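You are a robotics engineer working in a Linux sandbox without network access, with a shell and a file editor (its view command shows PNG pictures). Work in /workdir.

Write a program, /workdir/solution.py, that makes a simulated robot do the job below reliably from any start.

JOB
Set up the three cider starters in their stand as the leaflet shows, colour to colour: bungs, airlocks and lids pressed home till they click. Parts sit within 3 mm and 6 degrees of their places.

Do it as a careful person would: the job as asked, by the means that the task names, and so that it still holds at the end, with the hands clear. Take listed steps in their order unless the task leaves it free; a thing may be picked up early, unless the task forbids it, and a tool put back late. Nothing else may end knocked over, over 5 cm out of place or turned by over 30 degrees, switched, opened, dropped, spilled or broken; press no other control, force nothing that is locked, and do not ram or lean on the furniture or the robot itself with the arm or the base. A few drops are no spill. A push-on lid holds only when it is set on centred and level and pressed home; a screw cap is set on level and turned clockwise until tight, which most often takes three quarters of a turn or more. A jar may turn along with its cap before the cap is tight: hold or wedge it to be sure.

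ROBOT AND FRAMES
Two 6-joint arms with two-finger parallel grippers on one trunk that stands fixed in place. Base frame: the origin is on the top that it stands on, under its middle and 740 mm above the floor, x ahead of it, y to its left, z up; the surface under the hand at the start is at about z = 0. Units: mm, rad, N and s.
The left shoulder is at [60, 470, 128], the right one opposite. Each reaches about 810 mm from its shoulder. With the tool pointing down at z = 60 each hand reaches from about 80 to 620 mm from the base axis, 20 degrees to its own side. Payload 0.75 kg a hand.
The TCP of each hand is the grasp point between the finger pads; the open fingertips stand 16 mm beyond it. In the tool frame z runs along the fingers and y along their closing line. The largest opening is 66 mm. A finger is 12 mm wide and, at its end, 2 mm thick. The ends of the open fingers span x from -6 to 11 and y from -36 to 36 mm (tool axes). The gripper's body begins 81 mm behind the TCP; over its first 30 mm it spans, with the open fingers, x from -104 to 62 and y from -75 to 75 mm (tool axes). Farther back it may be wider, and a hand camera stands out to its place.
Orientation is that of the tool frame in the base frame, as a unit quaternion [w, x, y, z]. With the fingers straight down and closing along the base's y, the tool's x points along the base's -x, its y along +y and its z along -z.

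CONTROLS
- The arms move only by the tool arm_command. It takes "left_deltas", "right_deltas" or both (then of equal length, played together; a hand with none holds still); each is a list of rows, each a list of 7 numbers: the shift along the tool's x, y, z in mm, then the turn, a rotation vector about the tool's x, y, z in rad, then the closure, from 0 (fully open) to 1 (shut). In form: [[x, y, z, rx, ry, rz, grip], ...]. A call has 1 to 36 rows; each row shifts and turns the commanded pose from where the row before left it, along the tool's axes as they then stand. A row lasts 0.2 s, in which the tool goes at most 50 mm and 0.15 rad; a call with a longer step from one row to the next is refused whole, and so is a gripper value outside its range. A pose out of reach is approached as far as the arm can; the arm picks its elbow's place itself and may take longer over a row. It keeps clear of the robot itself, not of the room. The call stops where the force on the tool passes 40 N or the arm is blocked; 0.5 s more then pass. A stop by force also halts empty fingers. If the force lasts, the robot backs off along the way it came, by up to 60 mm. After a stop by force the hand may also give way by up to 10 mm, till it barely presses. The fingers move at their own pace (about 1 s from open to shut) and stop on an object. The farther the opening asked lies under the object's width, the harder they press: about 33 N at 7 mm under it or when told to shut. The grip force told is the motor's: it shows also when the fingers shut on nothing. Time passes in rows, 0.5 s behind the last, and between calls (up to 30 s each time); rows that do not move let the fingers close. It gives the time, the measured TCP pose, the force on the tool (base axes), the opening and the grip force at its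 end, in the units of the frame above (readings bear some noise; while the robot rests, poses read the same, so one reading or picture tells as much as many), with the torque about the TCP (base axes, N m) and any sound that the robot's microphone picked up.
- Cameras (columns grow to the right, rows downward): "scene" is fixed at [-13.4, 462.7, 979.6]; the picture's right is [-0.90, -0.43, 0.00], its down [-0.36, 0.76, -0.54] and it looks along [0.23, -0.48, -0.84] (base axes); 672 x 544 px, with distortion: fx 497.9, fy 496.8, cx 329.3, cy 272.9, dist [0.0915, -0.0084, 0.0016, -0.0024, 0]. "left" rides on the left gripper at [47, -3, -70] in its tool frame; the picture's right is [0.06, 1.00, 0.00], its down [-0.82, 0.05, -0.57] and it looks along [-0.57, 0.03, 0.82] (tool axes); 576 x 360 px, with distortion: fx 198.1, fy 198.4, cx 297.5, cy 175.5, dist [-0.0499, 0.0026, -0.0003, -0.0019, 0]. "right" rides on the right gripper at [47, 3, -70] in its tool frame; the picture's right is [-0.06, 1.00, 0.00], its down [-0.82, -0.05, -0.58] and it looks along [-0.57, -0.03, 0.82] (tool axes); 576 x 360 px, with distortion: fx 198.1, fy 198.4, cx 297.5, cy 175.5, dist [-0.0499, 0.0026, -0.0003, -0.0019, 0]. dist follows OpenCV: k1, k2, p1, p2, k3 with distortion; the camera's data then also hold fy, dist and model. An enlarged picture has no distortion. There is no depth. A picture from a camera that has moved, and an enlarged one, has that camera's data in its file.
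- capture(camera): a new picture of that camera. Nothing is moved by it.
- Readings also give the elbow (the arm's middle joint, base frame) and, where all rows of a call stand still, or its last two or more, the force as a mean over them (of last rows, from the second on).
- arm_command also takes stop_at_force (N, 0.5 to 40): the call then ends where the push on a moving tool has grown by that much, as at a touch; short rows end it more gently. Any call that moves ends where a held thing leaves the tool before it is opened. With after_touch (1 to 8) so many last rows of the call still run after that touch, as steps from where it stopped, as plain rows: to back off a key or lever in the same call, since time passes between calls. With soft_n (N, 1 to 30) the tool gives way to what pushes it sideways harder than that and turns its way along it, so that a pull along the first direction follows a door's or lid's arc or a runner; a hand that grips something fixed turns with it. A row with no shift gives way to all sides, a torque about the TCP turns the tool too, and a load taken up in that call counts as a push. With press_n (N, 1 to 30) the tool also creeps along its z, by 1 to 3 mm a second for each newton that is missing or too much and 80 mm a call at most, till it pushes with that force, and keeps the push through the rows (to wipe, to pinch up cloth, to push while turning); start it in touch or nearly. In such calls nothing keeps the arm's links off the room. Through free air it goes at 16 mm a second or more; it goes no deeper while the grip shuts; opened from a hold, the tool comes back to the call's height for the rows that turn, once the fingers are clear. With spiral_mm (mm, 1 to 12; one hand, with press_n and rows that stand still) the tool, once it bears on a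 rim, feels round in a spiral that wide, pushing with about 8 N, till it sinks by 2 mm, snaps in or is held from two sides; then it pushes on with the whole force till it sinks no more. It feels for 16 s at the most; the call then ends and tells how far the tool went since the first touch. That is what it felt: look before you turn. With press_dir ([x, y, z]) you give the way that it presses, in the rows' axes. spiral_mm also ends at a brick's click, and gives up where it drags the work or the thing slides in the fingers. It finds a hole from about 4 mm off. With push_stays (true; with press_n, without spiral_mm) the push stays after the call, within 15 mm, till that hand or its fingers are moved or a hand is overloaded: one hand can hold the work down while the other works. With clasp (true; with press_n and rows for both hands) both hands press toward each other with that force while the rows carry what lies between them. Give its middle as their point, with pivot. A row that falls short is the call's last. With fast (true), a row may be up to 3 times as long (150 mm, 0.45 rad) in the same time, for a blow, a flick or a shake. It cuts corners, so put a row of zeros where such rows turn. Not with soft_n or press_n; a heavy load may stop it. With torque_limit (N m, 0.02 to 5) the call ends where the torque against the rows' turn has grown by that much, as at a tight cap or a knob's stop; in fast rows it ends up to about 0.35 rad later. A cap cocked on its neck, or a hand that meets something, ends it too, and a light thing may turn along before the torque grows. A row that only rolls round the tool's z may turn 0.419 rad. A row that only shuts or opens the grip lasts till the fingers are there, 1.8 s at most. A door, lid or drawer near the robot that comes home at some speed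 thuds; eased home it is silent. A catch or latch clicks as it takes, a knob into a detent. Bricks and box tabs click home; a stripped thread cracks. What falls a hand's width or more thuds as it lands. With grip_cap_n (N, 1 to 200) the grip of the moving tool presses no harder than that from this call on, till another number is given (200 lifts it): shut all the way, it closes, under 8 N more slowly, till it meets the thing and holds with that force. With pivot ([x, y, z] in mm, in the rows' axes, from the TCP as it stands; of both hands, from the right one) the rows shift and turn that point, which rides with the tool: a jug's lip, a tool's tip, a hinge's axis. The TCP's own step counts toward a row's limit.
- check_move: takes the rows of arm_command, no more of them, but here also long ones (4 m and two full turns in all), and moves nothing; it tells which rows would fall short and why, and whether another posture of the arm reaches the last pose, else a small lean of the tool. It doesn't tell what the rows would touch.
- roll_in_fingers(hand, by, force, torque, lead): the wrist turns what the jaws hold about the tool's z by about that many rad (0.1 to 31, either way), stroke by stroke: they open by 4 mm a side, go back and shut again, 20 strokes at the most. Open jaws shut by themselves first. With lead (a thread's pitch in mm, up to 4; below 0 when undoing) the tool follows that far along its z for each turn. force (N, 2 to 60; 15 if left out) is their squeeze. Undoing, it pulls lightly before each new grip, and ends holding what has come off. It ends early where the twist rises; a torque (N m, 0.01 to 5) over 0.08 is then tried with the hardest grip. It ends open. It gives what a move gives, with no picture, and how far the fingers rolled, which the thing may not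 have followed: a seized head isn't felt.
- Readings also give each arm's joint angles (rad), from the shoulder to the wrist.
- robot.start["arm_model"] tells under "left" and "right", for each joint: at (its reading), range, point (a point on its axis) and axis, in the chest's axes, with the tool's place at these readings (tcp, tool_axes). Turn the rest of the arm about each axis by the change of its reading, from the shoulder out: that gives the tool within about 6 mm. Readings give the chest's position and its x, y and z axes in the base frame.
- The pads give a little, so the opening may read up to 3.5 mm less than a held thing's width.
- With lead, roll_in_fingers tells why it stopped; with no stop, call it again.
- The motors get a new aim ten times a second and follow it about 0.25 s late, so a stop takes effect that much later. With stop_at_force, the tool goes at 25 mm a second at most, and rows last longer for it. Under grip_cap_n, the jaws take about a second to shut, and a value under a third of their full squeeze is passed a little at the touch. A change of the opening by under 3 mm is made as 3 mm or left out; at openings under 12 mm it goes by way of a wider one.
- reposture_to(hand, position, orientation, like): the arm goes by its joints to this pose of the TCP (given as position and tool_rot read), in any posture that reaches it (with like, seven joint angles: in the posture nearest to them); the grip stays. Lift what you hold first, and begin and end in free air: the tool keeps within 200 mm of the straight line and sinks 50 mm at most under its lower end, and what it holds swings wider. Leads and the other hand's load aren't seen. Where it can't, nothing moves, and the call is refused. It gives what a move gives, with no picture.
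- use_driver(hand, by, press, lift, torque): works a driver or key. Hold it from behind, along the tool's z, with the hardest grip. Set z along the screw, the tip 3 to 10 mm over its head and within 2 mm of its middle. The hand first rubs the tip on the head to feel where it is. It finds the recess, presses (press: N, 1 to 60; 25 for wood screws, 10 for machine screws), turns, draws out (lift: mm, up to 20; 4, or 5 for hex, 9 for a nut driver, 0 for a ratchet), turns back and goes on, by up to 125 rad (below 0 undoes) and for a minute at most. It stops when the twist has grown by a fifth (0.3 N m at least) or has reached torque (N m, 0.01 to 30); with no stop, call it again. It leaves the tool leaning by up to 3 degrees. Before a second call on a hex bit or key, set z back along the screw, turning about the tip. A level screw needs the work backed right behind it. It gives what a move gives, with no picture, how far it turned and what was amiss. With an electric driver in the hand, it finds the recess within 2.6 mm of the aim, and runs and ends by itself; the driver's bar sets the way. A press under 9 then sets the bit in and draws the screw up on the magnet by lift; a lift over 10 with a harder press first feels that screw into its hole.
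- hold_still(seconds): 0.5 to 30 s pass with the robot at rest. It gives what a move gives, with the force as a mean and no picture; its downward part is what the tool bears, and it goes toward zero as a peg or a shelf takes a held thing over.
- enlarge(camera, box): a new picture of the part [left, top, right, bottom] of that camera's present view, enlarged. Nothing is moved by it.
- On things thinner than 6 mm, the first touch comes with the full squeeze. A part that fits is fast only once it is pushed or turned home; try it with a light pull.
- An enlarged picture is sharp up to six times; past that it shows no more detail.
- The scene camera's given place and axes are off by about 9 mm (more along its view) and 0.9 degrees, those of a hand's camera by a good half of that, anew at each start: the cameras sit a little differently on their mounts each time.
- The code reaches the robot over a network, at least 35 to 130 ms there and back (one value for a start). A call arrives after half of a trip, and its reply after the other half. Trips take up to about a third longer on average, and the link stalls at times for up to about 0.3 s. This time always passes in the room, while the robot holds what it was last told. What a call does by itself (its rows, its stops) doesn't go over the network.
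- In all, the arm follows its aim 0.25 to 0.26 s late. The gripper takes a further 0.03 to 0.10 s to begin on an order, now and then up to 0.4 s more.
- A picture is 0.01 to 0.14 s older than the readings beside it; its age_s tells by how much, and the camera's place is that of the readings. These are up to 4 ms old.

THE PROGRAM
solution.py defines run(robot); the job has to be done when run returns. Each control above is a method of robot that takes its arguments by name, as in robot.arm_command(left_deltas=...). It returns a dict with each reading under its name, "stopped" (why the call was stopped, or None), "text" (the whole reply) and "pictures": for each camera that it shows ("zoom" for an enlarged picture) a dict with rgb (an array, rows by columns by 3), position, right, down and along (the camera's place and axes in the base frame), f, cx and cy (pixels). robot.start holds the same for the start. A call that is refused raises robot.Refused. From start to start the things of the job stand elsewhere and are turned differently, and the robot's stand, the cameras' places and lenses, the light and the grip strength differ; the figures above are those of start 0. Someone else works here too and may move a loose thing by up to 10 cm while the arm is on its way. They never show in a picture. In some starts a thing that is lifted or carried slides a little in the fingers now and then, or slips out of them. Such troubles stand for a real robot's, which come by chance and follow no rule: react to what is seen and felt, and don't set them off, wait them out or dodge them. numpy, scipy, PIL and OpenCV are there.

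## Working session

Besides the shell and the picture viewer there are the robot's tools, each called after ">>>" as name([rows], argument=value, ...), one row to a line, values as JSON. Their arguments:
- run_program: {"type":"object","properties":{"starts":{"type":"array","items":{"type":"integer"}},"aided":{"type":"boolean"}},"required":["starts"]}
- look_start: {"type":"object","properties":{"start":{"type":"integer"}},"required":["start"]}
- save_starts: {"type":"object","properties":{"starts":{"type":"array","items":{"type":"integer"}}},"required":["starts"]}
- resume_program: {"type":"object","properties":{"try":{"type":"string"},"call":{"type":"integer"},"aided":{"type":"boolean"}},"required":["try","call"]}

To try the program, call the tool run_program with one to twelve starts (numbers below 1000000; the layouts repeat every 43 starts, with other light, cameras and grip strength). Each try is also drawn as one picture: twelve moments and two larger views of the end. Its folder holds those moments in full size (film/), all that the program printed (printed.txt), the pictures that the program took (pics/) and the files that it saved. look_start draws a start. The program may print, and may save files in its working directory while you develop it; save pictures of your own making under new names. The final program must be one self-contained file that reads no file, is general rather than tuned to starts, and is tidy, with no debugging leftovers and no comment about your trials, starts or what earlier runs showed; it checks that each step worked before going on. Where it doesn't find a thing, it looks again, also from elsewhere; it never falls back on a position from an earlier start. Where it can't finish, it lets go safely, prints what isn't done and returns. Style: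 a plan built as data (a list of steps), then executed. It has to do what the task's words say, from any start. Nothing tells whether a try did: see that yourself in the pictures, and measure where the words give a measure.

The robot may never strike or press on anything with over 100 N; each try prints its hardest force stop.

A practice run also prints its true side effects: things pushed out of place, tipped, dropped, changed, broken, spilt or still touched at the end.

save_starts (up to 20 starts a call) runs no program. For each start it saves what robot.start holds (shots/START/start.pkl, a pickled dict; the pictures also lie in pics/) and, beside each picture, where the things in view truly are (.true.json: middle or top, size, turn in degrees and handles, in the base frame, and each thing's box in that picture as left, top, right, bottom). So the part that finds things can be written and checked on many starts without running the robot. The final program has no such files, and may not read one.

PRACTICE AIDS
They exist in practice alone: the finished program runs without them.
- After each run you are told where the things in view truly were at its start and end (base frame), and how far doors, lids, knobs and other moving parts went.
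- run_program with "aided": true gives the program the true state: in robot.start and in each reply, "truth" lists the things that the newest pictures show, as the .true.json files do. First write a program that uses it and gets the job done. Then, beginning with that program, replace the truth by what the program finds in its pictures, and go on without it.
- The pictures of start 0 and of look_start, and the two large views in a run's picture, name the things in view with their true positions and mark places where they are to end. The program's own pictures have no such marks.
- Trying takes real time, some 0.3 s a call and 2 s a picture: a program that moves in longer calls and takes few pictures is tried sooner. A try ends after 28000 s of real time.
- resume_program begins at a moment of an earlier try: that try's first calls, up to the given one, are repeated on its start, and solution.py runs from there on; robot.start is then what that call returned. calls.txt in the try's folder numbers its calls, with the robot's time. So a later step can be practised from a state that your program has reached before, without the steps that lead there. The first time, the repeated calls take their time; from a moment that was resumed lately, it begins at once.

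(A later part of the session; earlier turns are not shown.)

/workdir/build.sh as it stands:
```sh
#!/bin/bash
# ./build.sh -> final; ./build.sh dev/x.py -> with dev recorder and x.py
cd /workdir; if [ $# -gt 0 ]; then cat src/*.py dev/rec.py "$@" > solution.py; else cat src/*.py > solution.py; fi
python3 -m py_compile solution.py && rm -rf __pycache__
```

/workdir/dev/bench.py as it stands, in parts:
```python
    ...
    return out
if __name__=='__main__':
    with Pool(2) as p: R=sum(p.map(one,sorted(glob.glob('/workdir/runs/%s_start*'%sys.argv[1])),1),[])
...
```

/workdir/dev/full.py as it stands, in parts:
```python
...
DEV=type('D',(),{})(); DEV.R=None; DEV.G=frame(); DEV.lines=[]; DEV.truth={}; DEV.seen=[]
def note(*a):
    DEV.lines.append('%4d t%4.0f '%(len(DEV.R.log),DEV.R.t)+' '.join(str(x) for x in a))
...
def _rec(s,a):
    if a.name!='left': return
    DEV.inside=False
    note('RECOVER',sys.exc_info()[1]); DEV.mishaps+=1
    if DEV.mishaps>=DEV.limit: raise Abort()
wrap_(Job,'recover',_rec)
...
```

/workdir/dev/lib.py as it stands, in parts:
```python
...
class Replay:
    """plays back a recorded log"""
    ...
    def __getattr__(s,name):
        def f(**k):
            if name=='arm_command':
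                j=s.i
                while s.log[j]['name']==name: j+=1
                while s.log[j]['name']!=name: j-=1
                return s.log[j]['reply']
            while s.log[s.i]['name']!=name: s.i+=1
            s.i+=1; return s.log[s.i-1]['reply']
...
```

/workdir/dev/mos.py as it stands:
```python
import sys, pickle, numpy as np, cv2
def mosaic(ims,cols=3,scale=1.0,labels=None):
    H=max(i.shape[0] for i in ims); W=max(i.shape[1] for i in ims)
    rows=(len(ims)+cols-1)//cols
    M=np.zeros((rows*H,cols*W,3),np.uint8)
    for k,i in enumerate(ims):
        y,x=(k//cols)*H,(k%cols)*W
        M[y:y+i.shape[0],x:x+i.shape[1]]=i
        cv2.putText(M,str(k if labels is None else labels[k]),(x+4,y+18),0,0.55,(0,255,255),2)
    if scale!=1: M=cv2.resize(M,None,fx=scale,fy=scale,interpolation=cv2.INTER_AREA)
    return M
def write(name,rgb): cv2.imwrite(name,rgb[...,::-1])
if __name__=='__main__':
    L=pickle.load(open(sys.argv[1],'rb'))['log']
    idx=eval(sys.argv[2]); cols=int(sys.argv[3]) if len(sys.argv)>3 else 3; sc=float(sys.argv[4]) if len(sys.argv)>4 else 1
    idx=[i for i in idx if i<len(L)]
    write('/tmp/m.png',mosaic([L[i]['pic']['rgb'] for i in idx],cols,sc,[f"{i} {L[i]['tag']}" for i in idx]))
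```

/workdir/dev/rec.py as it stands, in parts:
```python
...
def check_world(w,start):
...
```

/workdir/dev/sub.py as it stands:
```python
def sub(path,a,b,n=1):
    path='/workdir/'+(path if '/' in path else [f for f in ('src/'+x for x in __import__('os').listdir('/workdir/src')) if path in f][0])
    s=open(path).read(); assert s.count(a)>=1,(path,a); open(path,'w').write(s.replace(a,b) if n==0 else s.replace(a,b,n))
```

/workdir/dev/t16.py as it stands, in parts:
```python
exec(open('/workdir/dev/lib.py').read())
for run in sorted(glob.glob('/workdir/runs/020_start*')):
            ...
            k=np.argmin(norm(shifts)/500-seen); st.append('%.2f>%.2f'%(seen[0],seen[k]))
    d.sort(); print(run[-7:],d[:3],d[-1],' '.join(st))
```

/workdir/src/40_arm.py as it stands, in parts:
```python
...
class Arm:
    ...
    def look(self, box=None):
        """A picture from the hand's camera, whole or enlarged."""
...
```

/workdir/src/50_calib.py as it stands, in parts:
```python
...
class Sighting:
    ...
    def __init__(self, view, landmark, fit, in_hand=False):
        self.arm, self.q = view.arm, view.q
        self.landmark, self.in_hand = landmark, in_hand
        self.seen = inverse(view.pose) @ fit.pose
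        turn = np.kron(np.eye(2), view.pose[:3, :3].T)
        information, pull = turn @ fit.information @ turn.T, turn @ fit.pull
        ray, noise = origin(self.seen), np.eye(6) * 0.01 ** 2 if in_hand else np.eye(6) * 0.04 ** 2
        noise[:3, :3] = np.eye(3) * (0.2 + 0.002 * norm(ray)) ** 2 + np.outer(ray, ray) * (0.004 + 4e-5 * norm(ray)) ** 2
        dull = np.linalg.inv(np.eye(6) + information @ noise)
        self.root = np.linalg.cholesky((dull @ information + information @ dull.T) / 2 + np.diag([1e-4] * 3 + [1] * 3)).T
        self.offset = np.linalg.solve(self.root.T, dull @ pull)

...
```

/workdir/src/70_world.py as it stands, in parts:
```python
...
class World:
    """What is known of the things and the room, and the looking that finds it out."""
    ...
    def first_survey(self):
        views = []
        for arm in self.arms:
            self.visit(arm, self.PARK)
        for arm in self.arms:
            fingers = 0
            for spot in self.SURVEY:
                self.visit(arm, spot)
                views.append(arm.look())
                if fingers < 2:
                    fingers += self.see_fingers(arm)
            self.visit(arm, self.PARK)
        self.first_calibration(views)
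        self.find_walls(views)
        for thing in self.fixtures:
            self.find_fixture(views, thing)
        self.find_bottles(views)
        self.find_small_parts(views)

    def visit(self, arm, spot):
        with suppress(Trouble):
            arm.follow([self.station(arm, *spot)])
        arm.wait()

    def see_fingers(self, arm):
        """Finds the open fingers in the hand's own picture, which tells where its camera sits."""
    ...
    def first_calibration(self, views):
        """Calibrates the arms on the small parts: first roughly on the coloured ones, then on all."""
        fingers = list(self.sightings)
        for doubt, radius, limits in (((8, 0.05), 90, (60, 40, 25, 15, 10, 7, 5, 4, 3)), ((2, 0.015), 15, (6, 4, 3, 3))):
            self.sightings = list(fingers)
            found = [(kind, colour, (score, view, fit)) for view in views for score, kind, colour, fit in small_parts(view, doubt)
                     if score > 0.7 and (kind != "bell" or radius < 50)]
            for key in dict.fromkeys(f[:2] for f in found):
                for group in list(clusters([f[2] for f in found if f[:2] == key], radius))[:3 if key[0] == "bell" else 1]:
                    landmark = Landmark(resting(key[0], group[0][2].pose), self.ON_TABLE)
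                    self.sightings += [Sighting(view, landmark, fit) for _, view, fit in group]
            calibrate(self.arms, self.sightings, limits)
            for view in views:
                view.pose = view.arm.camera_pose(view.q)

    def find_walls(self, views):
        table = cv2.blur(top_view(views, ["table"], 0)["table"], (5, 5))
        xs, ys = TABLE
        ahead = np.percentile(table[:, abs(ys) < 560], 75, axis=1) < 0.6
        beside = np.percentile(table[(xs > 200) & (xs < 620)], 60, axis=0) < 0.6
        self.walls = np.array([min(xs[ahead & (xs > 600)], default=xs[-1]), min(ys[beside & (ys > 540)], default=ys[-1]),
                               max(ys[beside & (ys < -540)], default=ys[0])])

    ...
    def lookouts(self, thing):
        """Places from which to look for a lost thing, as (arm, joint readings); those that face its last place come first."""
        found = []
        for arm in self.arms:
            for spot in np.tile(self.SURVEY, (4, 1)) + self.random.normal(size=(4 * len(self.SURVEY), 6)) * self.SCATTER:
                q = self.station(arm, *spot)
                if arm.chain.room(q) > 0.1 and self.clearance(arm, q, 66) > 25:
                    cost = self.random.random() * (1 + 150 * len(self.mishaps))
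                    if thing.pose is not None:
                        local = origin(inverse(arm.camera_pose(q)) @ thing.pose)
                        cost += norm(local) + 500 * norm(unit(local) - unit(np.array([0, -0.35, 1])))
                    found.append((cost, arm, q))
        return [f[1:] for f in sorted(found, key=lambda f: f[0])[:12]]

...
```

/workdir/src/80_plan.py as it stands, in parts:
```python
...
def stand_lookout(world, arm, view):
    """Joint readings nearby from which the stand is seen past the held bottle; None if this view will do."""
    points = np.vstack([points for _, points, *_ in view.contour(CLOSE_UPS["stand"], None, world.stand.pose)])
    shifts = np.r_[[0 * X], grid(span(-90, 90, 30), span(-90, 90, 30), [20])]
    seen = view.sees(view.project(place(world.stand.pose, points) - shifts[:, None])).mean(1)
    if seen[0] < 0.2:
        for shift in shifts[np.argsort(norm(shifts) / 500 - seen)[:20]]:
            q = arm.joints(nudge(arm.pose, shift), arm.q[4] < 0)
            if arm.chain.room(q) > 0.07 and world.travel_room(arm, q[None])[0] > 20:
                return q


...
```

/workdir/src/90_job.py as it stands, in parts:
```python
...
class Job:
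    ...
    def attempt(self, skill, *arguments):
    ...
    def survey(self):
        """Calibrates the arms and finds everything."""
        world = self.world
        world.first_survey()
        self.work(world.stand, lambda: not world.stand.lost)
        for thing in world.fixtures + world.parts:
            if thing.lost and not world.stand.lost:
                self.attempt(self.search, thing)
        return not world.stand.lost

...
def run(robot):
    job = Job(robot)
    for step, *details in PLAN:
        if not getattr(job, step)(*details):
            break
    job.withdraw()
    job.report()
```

```bash
cd /workdir && export OMP_NUM_THREADS=1 OPENBLAS_NUM_THREADS=1 && timeout 560 python3 dev/simplan.py 0 1 2 3 4 5 6 7 8 9 10 11 12 13 14 15 16 17 18 19 > /tmp/sp.txt 2>&1; grep -c FAIL /tmp/sp.txt; grep -E "start|FAIL|ASIDE|bottle" /tmp/sp.txt | cut -c1-170
```

```text
0
start 0 stand [ 218. -155.] 29s waypoints max 2 []
  bottle  y:L0(3,3)>R0(0,0)  r:L-12(3,3)>R0(0,-0)  g:L0(3,3)>R0(0,0)
start 1 stand [427.  84.] 28s waypoints max 2 []
  bottle  y:L25(2,2)  g:L12(0,0)  r:L0(0,0)
start 2 stand [211.  81.] 25s waypoints max 3 []
  bottle  r:L0(-0,0)  g:L0(0,0)  y:L12(1,0)
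start 3 stand [383. 128.] 30s waypoints max 2 []
  ASIDE bell [463.  57.  17.] L-12(4,3) [160. 140.  17.]
  bottle  y:L0(0,0)  r:L25(2,1)  g:L-25(4,3)
start 4 stand [381. 190.] 27s waypoints max 2 []
  bottle  y:L0(1,0)  r:L0(0,0)  g:L0(0,0)
start 5 stand [375.  86.] 40s waypoints max 2 []
  ASIDE red airlock [488.  19.  17.] L120(7,6) [400. 460.  17.]
  bottle  y:L12(0,0)  r:L25(1,1)  g:L0(0,0)
start 6 stand [329.  21.] 20s waypoints max 2 []
  bottle  y:L25(1,1)  r:L0(0,0)  g:L12(1,0)
start 7 stand [364.  39.] 32s waypoints max 3 []
  ASIDE yellow airlock [467. -24.  17.] R78(8,5) [ 180. -120.   17.]
  bottle  r:L25(2,1)  g:L12(0,0)  y:L0(0,0)
start 8 stand [264.  14.] 25s waypoints max 3 []
  bottle  y:L25(1,1)  g:L0(0,0)  r:L0(0,0)
start 9 stand [361. 171.] 29s waypoints max 2 []
  bottle  y:L0(1,0)  r:L0(0,0)  g:L12(1,0)
start 10 stand [308.  69.] 19s waypoints max 2 []
  bottle  y:L12(1,0)  r:L0(0,0)  g:L0(0,0)
start 11 stand [380. 150.] 35s waypoints max 2 []
  bottle  y:L0(-0,0)  r:L12(1,0)  g:L12(1,0)
start 12 stand [402.  50.] 18s waypoints max 2 []
  bottle  y:L0(0,0)  r:L25(2,2)  g:L12(0,0)
start 13 stand [247. 120.] 28s waypoints max 2 []
  bottle  y:L0(0,0)  r:L25(2,1)  g:L38(5,3)>L0(0,0)
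start 14 stand [380. -50.] 21s waypoints max 2 []
  bottle  y:L12(0,0)  r:R0(0,0)  g:L25(2,2)
start 15 stand [401. 101.] 36s waypoints max 2 []
  bottle  y:L12(1,0)  r:L12(0,0)  g:L0(0,0)
start 16 stand [380. 150.] 28s waypoints max 2 []
  bottle  y:L25(2,1)  r:L12(0,0)  g:L12(0,0)
start 17 stand [403.   1.] 25s waypoints max 3 []
  bottle  y:L12(0,0)  g:L25(2,1)  r:L-12(3,3)>R0(1,0)
start 18 stand [218. 128.] 19s waypoints max 2 []
  bottle  y:L0(-0,0)  r:L0(0,0)  g:L0(0,0)
start 19 stand [423. 127.] 24s waypoints max 2 []
  bottle  y:L12(0,0)  r:L25(2,1)  g:L0(0,0)
```

```bash
cd /workdir && export OMP_NUM_THREADS=1 OPENBLAS_NUM_THREADS=1 && sed -i "s/print(run\[-7:\],d\[:3\],d\[-1\]/print(run[-7:],d[:3],d[-1:]/" dev/t16.py && python3 dev/t16.py | tail -8
```

```text
start12 [] [] 
start13 [(-0.8, 935, 57), (-0.6, 176, 52), (-0.5, 180, 49)] [(0.6, 279, 49)] 0.35>0.95 0.15>0.58 0.18>0.59
_start4 [(-0.5, 98, 52), (-0.5, 102, 52), (-0.4, 384, 50)] [(0.5, 721, 20)] 0.40>0.76 0.42>0.66 0.17>0.65
_start5 [(-1.0, 97, 50), (-0.5, 151, 52), (-0.5, 155, 52)] [(0.7, 100, 52)] 0.05>0.31 0.07>0.41 0.03>0.47 0.30>0.83 0.21>0.68 0.31>0.73
_start6 [(-4.2, 537, 28), (-0.8, 373, 50), (-0.4, 155, 52)] [(0.5, 369, 18)] 0.03>0.24 0.08>0.35 0.18>0.91 0.58>0.67 0.25>0.54
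_start7 [(-5.9, 690, 28), (-0.5, 197, 52), (-0.5, 273, 52)] [(0.9, 161, 52)] 0.05>0.30 0.10>0.46 0.03>0.45 0.07>0.31 0.57>0.88 0.22>0.63 0.31>0.67
_start8 [(-0.2, 202, 52), (-0.2, 206, 52), (0.1, 69, 52)] [(0.4, 130, 52)] 0.05>0.60 0.05>0.34 0.06>0.57 0.05>0.54 0.31>0.67 0.21>0.62 0.06>0.62 0.04>0.56 0.05>0.34
_start9 [(-0.6, 709, 20), (-0.6, 723, 20), (-0.6, 786, 20)] [(0.5, 391, 50)] 0.71>0.88 0.24>0.65 0.24>0.50
```

```bash
cd /workdir && export OMP_NUM_THREADS=1 OPENBLAS_NUM_THREADS=1 && sed -i 's/if seen\[0\] < 0.2:/if seen[0] < 0.14:/' src/80_plan.py && cat > dev/t17.py <<'EOF'
exec(open('/workdir/dev/lib.py').read())
import io,contextlib
def one(run):
    R=Replay(run); w=World(R); t0=time.process_time(); out=io.StringIO()
    with contextlib.redirect_stdout(out):
        w.first_survey()
        T=dict(truth=list({(x['name'],tuple(x['centre'])):x for e in R.log[:R.i] for x in e['reply'].get('truth') or []}.values()))
        check_world(w,T)
    return run[-11:],[(sum(s.in_hand for s in w.sightings if s.arm is a),sum(s.error<4 for s in w.sightings if s.arm is a and not s.in_hand),sum(1 for s in w.sightings if s.arm is a and not s.in_hand),len({id(s.q) for s in w.sightings if s.arm is a and not s.in_hand and s.error<4})) for a in w.arms],round(time.process_time()-t0),out.getvalue().split('walls')[0]
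if __name__=='__main__':
    from multiprocessing import Pool
    with Pool(2) as p:
        for r in p.imap(one,sorted(sum((glob.glob('/workdir/runs/%s*'%a) for a in sys.argv[1:]),[]))): print(*[str(x).replace('np.int64','') for x in r],flush=True)
EOF
timeout 570 python3 dev/t17.py 020_start
```

```text
/020_start0 [(2, (18), 18, 7), (2, (55), 55, 9)] 19 gauge [-5.1 -1.7] -0.24 err [0.7 0.6 1.1 0.5 0.4 0.9 0.4 0.8 0.3 0.8 1.  0.6 0.5 1.  0.2 0.8]  [] 
/020_start1 [(2, (24), 24, 7), (2, (45), 45, 9)] 19 gauge [-5.5  1.3] 0.32 err [0.2 0.3 0.5 0.8 0.5 0.6 0.1 0.4 0.2 0.6 0.2 0.5 0.5 0.3 0.4 0.6]  [] 
020_start10 [(2, (25), 25, 9), (2, (48), 48, 9)] 19 gauge [-4.7  2. ] -0.29 err [0.4 0.8 0.3 0.6 0.4 0.5 0.8 0.6 0.3 0.4 0.3 0.4 0.6 0.5 0.4 0.5]  [] 
020_start11 [(2, (27), 27, 9), (2, (34), 34, 8)] 19 gauge [ 0.2 -1.7] -0.18 err [0.6 0.9 0.4 0.1 0.6 1.  0.7 0.4 0.2 0.2 1.  0.8 0.7 0.3 0.7 0.4]  [] multiprocessing.pool.RemoteTraceback: 
"""
Traceback (most recent call last):
  File "/workdir/dev/t17.py", line 6, in one
    w.first_survey()
    ~~~~~~~~~~~~~~^^
  File "/workdir/src/70_world.py", line 99, in first_survey
    self.visit(arm, self.PARK)
    ~~~~~~~~~~^^^^^^^^^^^^^^^^
  File "/workdir/src/70_world.py", line 109, in visit
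    arm.follow([self.station(arm, *spot)])
    ~~~~~~~~~~^^^^^^^^^^^^^^^^^^^^^^^^^^^^
  File "/workdir/src/40_arm.py", line 131, in follow
    reply = self.command(part)
  File "/workdir/src/40_arm.py", line 87, in command
    reply = self.call("arm_command", **{self.name + "_deltas": np.asarray(rows, float).tolist()}, **options)
  File "/workdir/src/40_arm.py", line 82, in call
    return getattr(self.robot, control)(**arguments)
           ~~~~~~~~~~~~~~~~~~~~~~~~~~~~^^^^^^^^^^^^^
  File "<string>", line 45, in f
IndexError: list index out of range
"""

The above exception was the direct cause of the following exception:

Traceback (most recent call last):
  File "/workdir/dev/t17.py", line 13, in <module>
    for r in p.imap(one,sorted(sum((glob.glob('/workdir/runs/%s*'%a) for a in sys.argv[1:]),[]))): print(*[str(x).replace('np.int64','') for x in r],flush=True)
             ~~~~~~^^^^^^^^^^^^^^^^^^^^^^^^^^^^^^^^^^^^^^^^^^^^^^^^^^^^^^^^^^^^^^^^^^^^^^^^^^^^^^
IndexError: list index out of range
```

```bash
cd /workdir && cat > /tmp/e2.py <<'EOF'
exec(open('/workdir/dev/sub.py').read())
sub('world','''        views = []
        for arm in self.arms:
            self.visit(arm, self.PARK)
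        for arm in self.arms:
            fingers = 0
            for spot in self.SURVEY:
                self.visit(arm, spot)
                views.append(arm.look())
                if fingers < 2:
                    fingers += self.see_fingers(arm)
            self.visit(arm, self.PARK)
        self.first_calibration(views)
        self.find_walls(views)
''','''        views = []
        for arm in self.arms:
            self.visit(arm, self.PARK)
        for scatter in (0, 0.3):
            for arm in [arm for arm in self.arms if not self.calibrated(arm)]:
                views += self.look_round(arm, self.scattered(scatter))
            self.first_calibration(views)
            if all(self.calibrated(arm) for arm in self.arms):
                break
        self.find_walls(views)
''')
sub('world','''    def visit(self''','''    def scattered(self, scatter):
        return self.SURVEY + scatter * self.random.normal(size=np.shape(self.SURVEY)) * self.SCATTER

    def look_round(self, arm, spots):
        fingers = 0
        for spot in spots:
            self.visit(arm, spot)
            yield arm.look()
            if fingers < 2:
                fingers += self.see_fingers(arm)
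        self.visit(arm, self.PARK)

    def calibrated(self, arm):
        agreeing = [s.in_hand for s in self.sightings if s.arm is arm and s.error < 4]
        return any(agreeing) and len(agreeing) >= 12

    def visit(self''')
sub('world','fingers = list(self.sightings)','fingers = [s for s in self.sightings if s.in_hand]')
sub('world','''for spot in np.tile(self.SURVEY, (4, 1)) + self.random.normal(size=(4 * len(self.SURVEY), 6)) * self.SCATTER:''','''for spot in np.vstack([self.scattered(1) for _ in range(4)]):''')
sub('calib','''        self.landmark, self.in_hand = landmark, in_hand
''','''        self.landmark, self.in_hand, self.error = landmark, in_hand, np.inf
''')
sub('job','        world.first_survey()\n','        self.attempt(world.first_survey)\n')
sub('dev/lib.py',"while s.log[j]['name']==name: j+=1","while j<len(s.log)-1 and s.log[j]['name']==name: j+=1")
sub('dev/full.py',"    note('RECOVER',sys.exc_info()[1]); DEV.mishaps+=1","    note('RECOVER',sys.exc_info()[1]); DEV.mishaps+=1\n    if not isinstance(sys.exc_info()[1],Trouble): print(traceback.format_exc()[-900:])")
sub('dev/t17.py',"sum(s.in_hand for s in w.sightings if s.arm is a)","[round(float(s.error),1) for s in w.sightings if s.arm is a and s.in_hand]")
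EOF
python3 /tmp/e2.py && export OMP_NUM_THREADS=1 OPENBLAS_NUM_THREADS=1 && timeout 570 python3 dev/t17.py 020_start
```

```text
/020_start0 [([0.4, 0.4], (18), 18, 7), ([0.8, 0.8], (55), 55, 9)] 19 gauge [-5.1 -1.7] -0.24 err [0.7 0.6 1.1 0.5 0.4 0.9 0.4 0.8 0.3 0.8 1.  0.6 0.5 1.  0.2 0.8]  [] 
/020_start1 [([0.4, 0.5], (24), 24, 7), ([0.9, 0.8], (45), 45, 9)] 20 gauge [-5.5  1.3] 0.32 err [0.2 0.3 0.5 0.8 0.5 0.6 0.1 0.4 0.2 0.6 0.2 0.5 0.5 0.3 0.4 0.6]  [] 
020_start10 [([0.4, 0.5], (25), 25, 9), ([0.6, 0.6], (48), 48, 9)] 20 gauge [-4.7  2. ] -0.29 err [0.4 0.8 0.3 0.6 0.4 0.5 0.8 0.6 0.3 0.4 0.3 0.4 0.6 0.5 0.4 0.5]  [] 
020_start11 [([0.4, 0.4], (27), 27, 9), ([0.4, 0.6], (34), 34, 8)] 19 gauge [ 0.2 -1.7] -0.18 err [0.6 0.9 0.4 0.1 0.6 1.  0.7 0.4 0.2 0.2 1.  0.8 0.7 0.3 0.7 0.4]  [] 
020_start12 [([0.4, 0.4], (32), 32, 7), ([0.6, 0.6], (46), 46, 7)] 20 gauge [3.9 0.5] 0.02 err [0.8 0.3 1.2 0.5 0.5 0.2 0.6 0.2 0.7 0.6 0.2 0.5 0.1 0.5 0.2 0.6]  [] 
020_start13 [([0.5, 0.6], (29), 29, 9), ([0.5, 0.4], (39), 39, 8)] 19 gauge [-7.1  1.9] -0.09 err [0.2 0.4 1.1 0.2 0.2 0.3 0.3 0.6 0.5 1.5 0.5 0.3 0.5 1.  0.5 0.3]  [] 
/020_start4 [([0.7, 0.6], (38), 40, 9), ([0.5, 0.6], (32), 32, 7)] 19 gauge [ 1.  -0.8] 0.32 err [0.4 0.6 1.  1.1 0.8 0.2 0.6 0.6 1.4 0.5 0.8 0.2 0.6 0.3 0.2 0.7]  [] 
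/020_start5 [([0.5, 0.7], (31), 31, 9), ([0.6, 0.6], (40), 40, 9)] 19 gauge [-2.6  0.8] -0.02 err [0.8 0.7 0.7 0.7 1.1 0.6 0.6 0.2 0.6 0.6 0.8 0.7 0.4 0.3 0.9 0.2]  [] 
/020_start6 [([0.4, 0.5], (27), 27, 9), ([0.6, 0.6], (51), 51, 9)] 18 gauge [-7.9  0.1] 0.49 err [1.4 1.4 1.  0.2 1.  0.6 0.7 0.7 0.6 1.  0.8 0.8 0.2 0.9 0.9 0.4]  [] 
/020_start7 [([0.6, 0.6], (28), 29, 9), ([0.6, 0.6], (37), 37, 8)] 20 gauge [-3.2 -1.1] 0.58 err [0.2 0.1 0.6 0.6 0.5 0.8 0.3 0.9 0.5 0.5 0.7 0.4 1.1 0.4 1.  0.4]  [] 
/020_start8 [([0.4, 0.5], (23), 23, 7), ([0.7, 0.7], (50), 50, 9)] 20 gauge [-1.1  3.2] -0.77 err [0.8 0.5 0.2 0.4 0.1 0.8 0.7 0.4 0.3 0.9 1.2 0.7 0.2 0.5 0.4 0.4]  [] 
/020_start9 [([0.4, 0.3], (31), 31, 9), ([0.6, 0.6], (36), 36, 7)] 21 gauge [-1.8  0.3] -0.7 err [0.7 0.5 1.4 0.7 0.2 0.2 0.9 0.5 0.2 0.4 0.7 0.3 0.1 0.3 0.1 0.2]  [] 
```

```bash
cd /workdir && ./build.sh dev/full.py && mkdir -p old/src_021 && cp src/*.py old/src_021/
```

```text
(no output)
```

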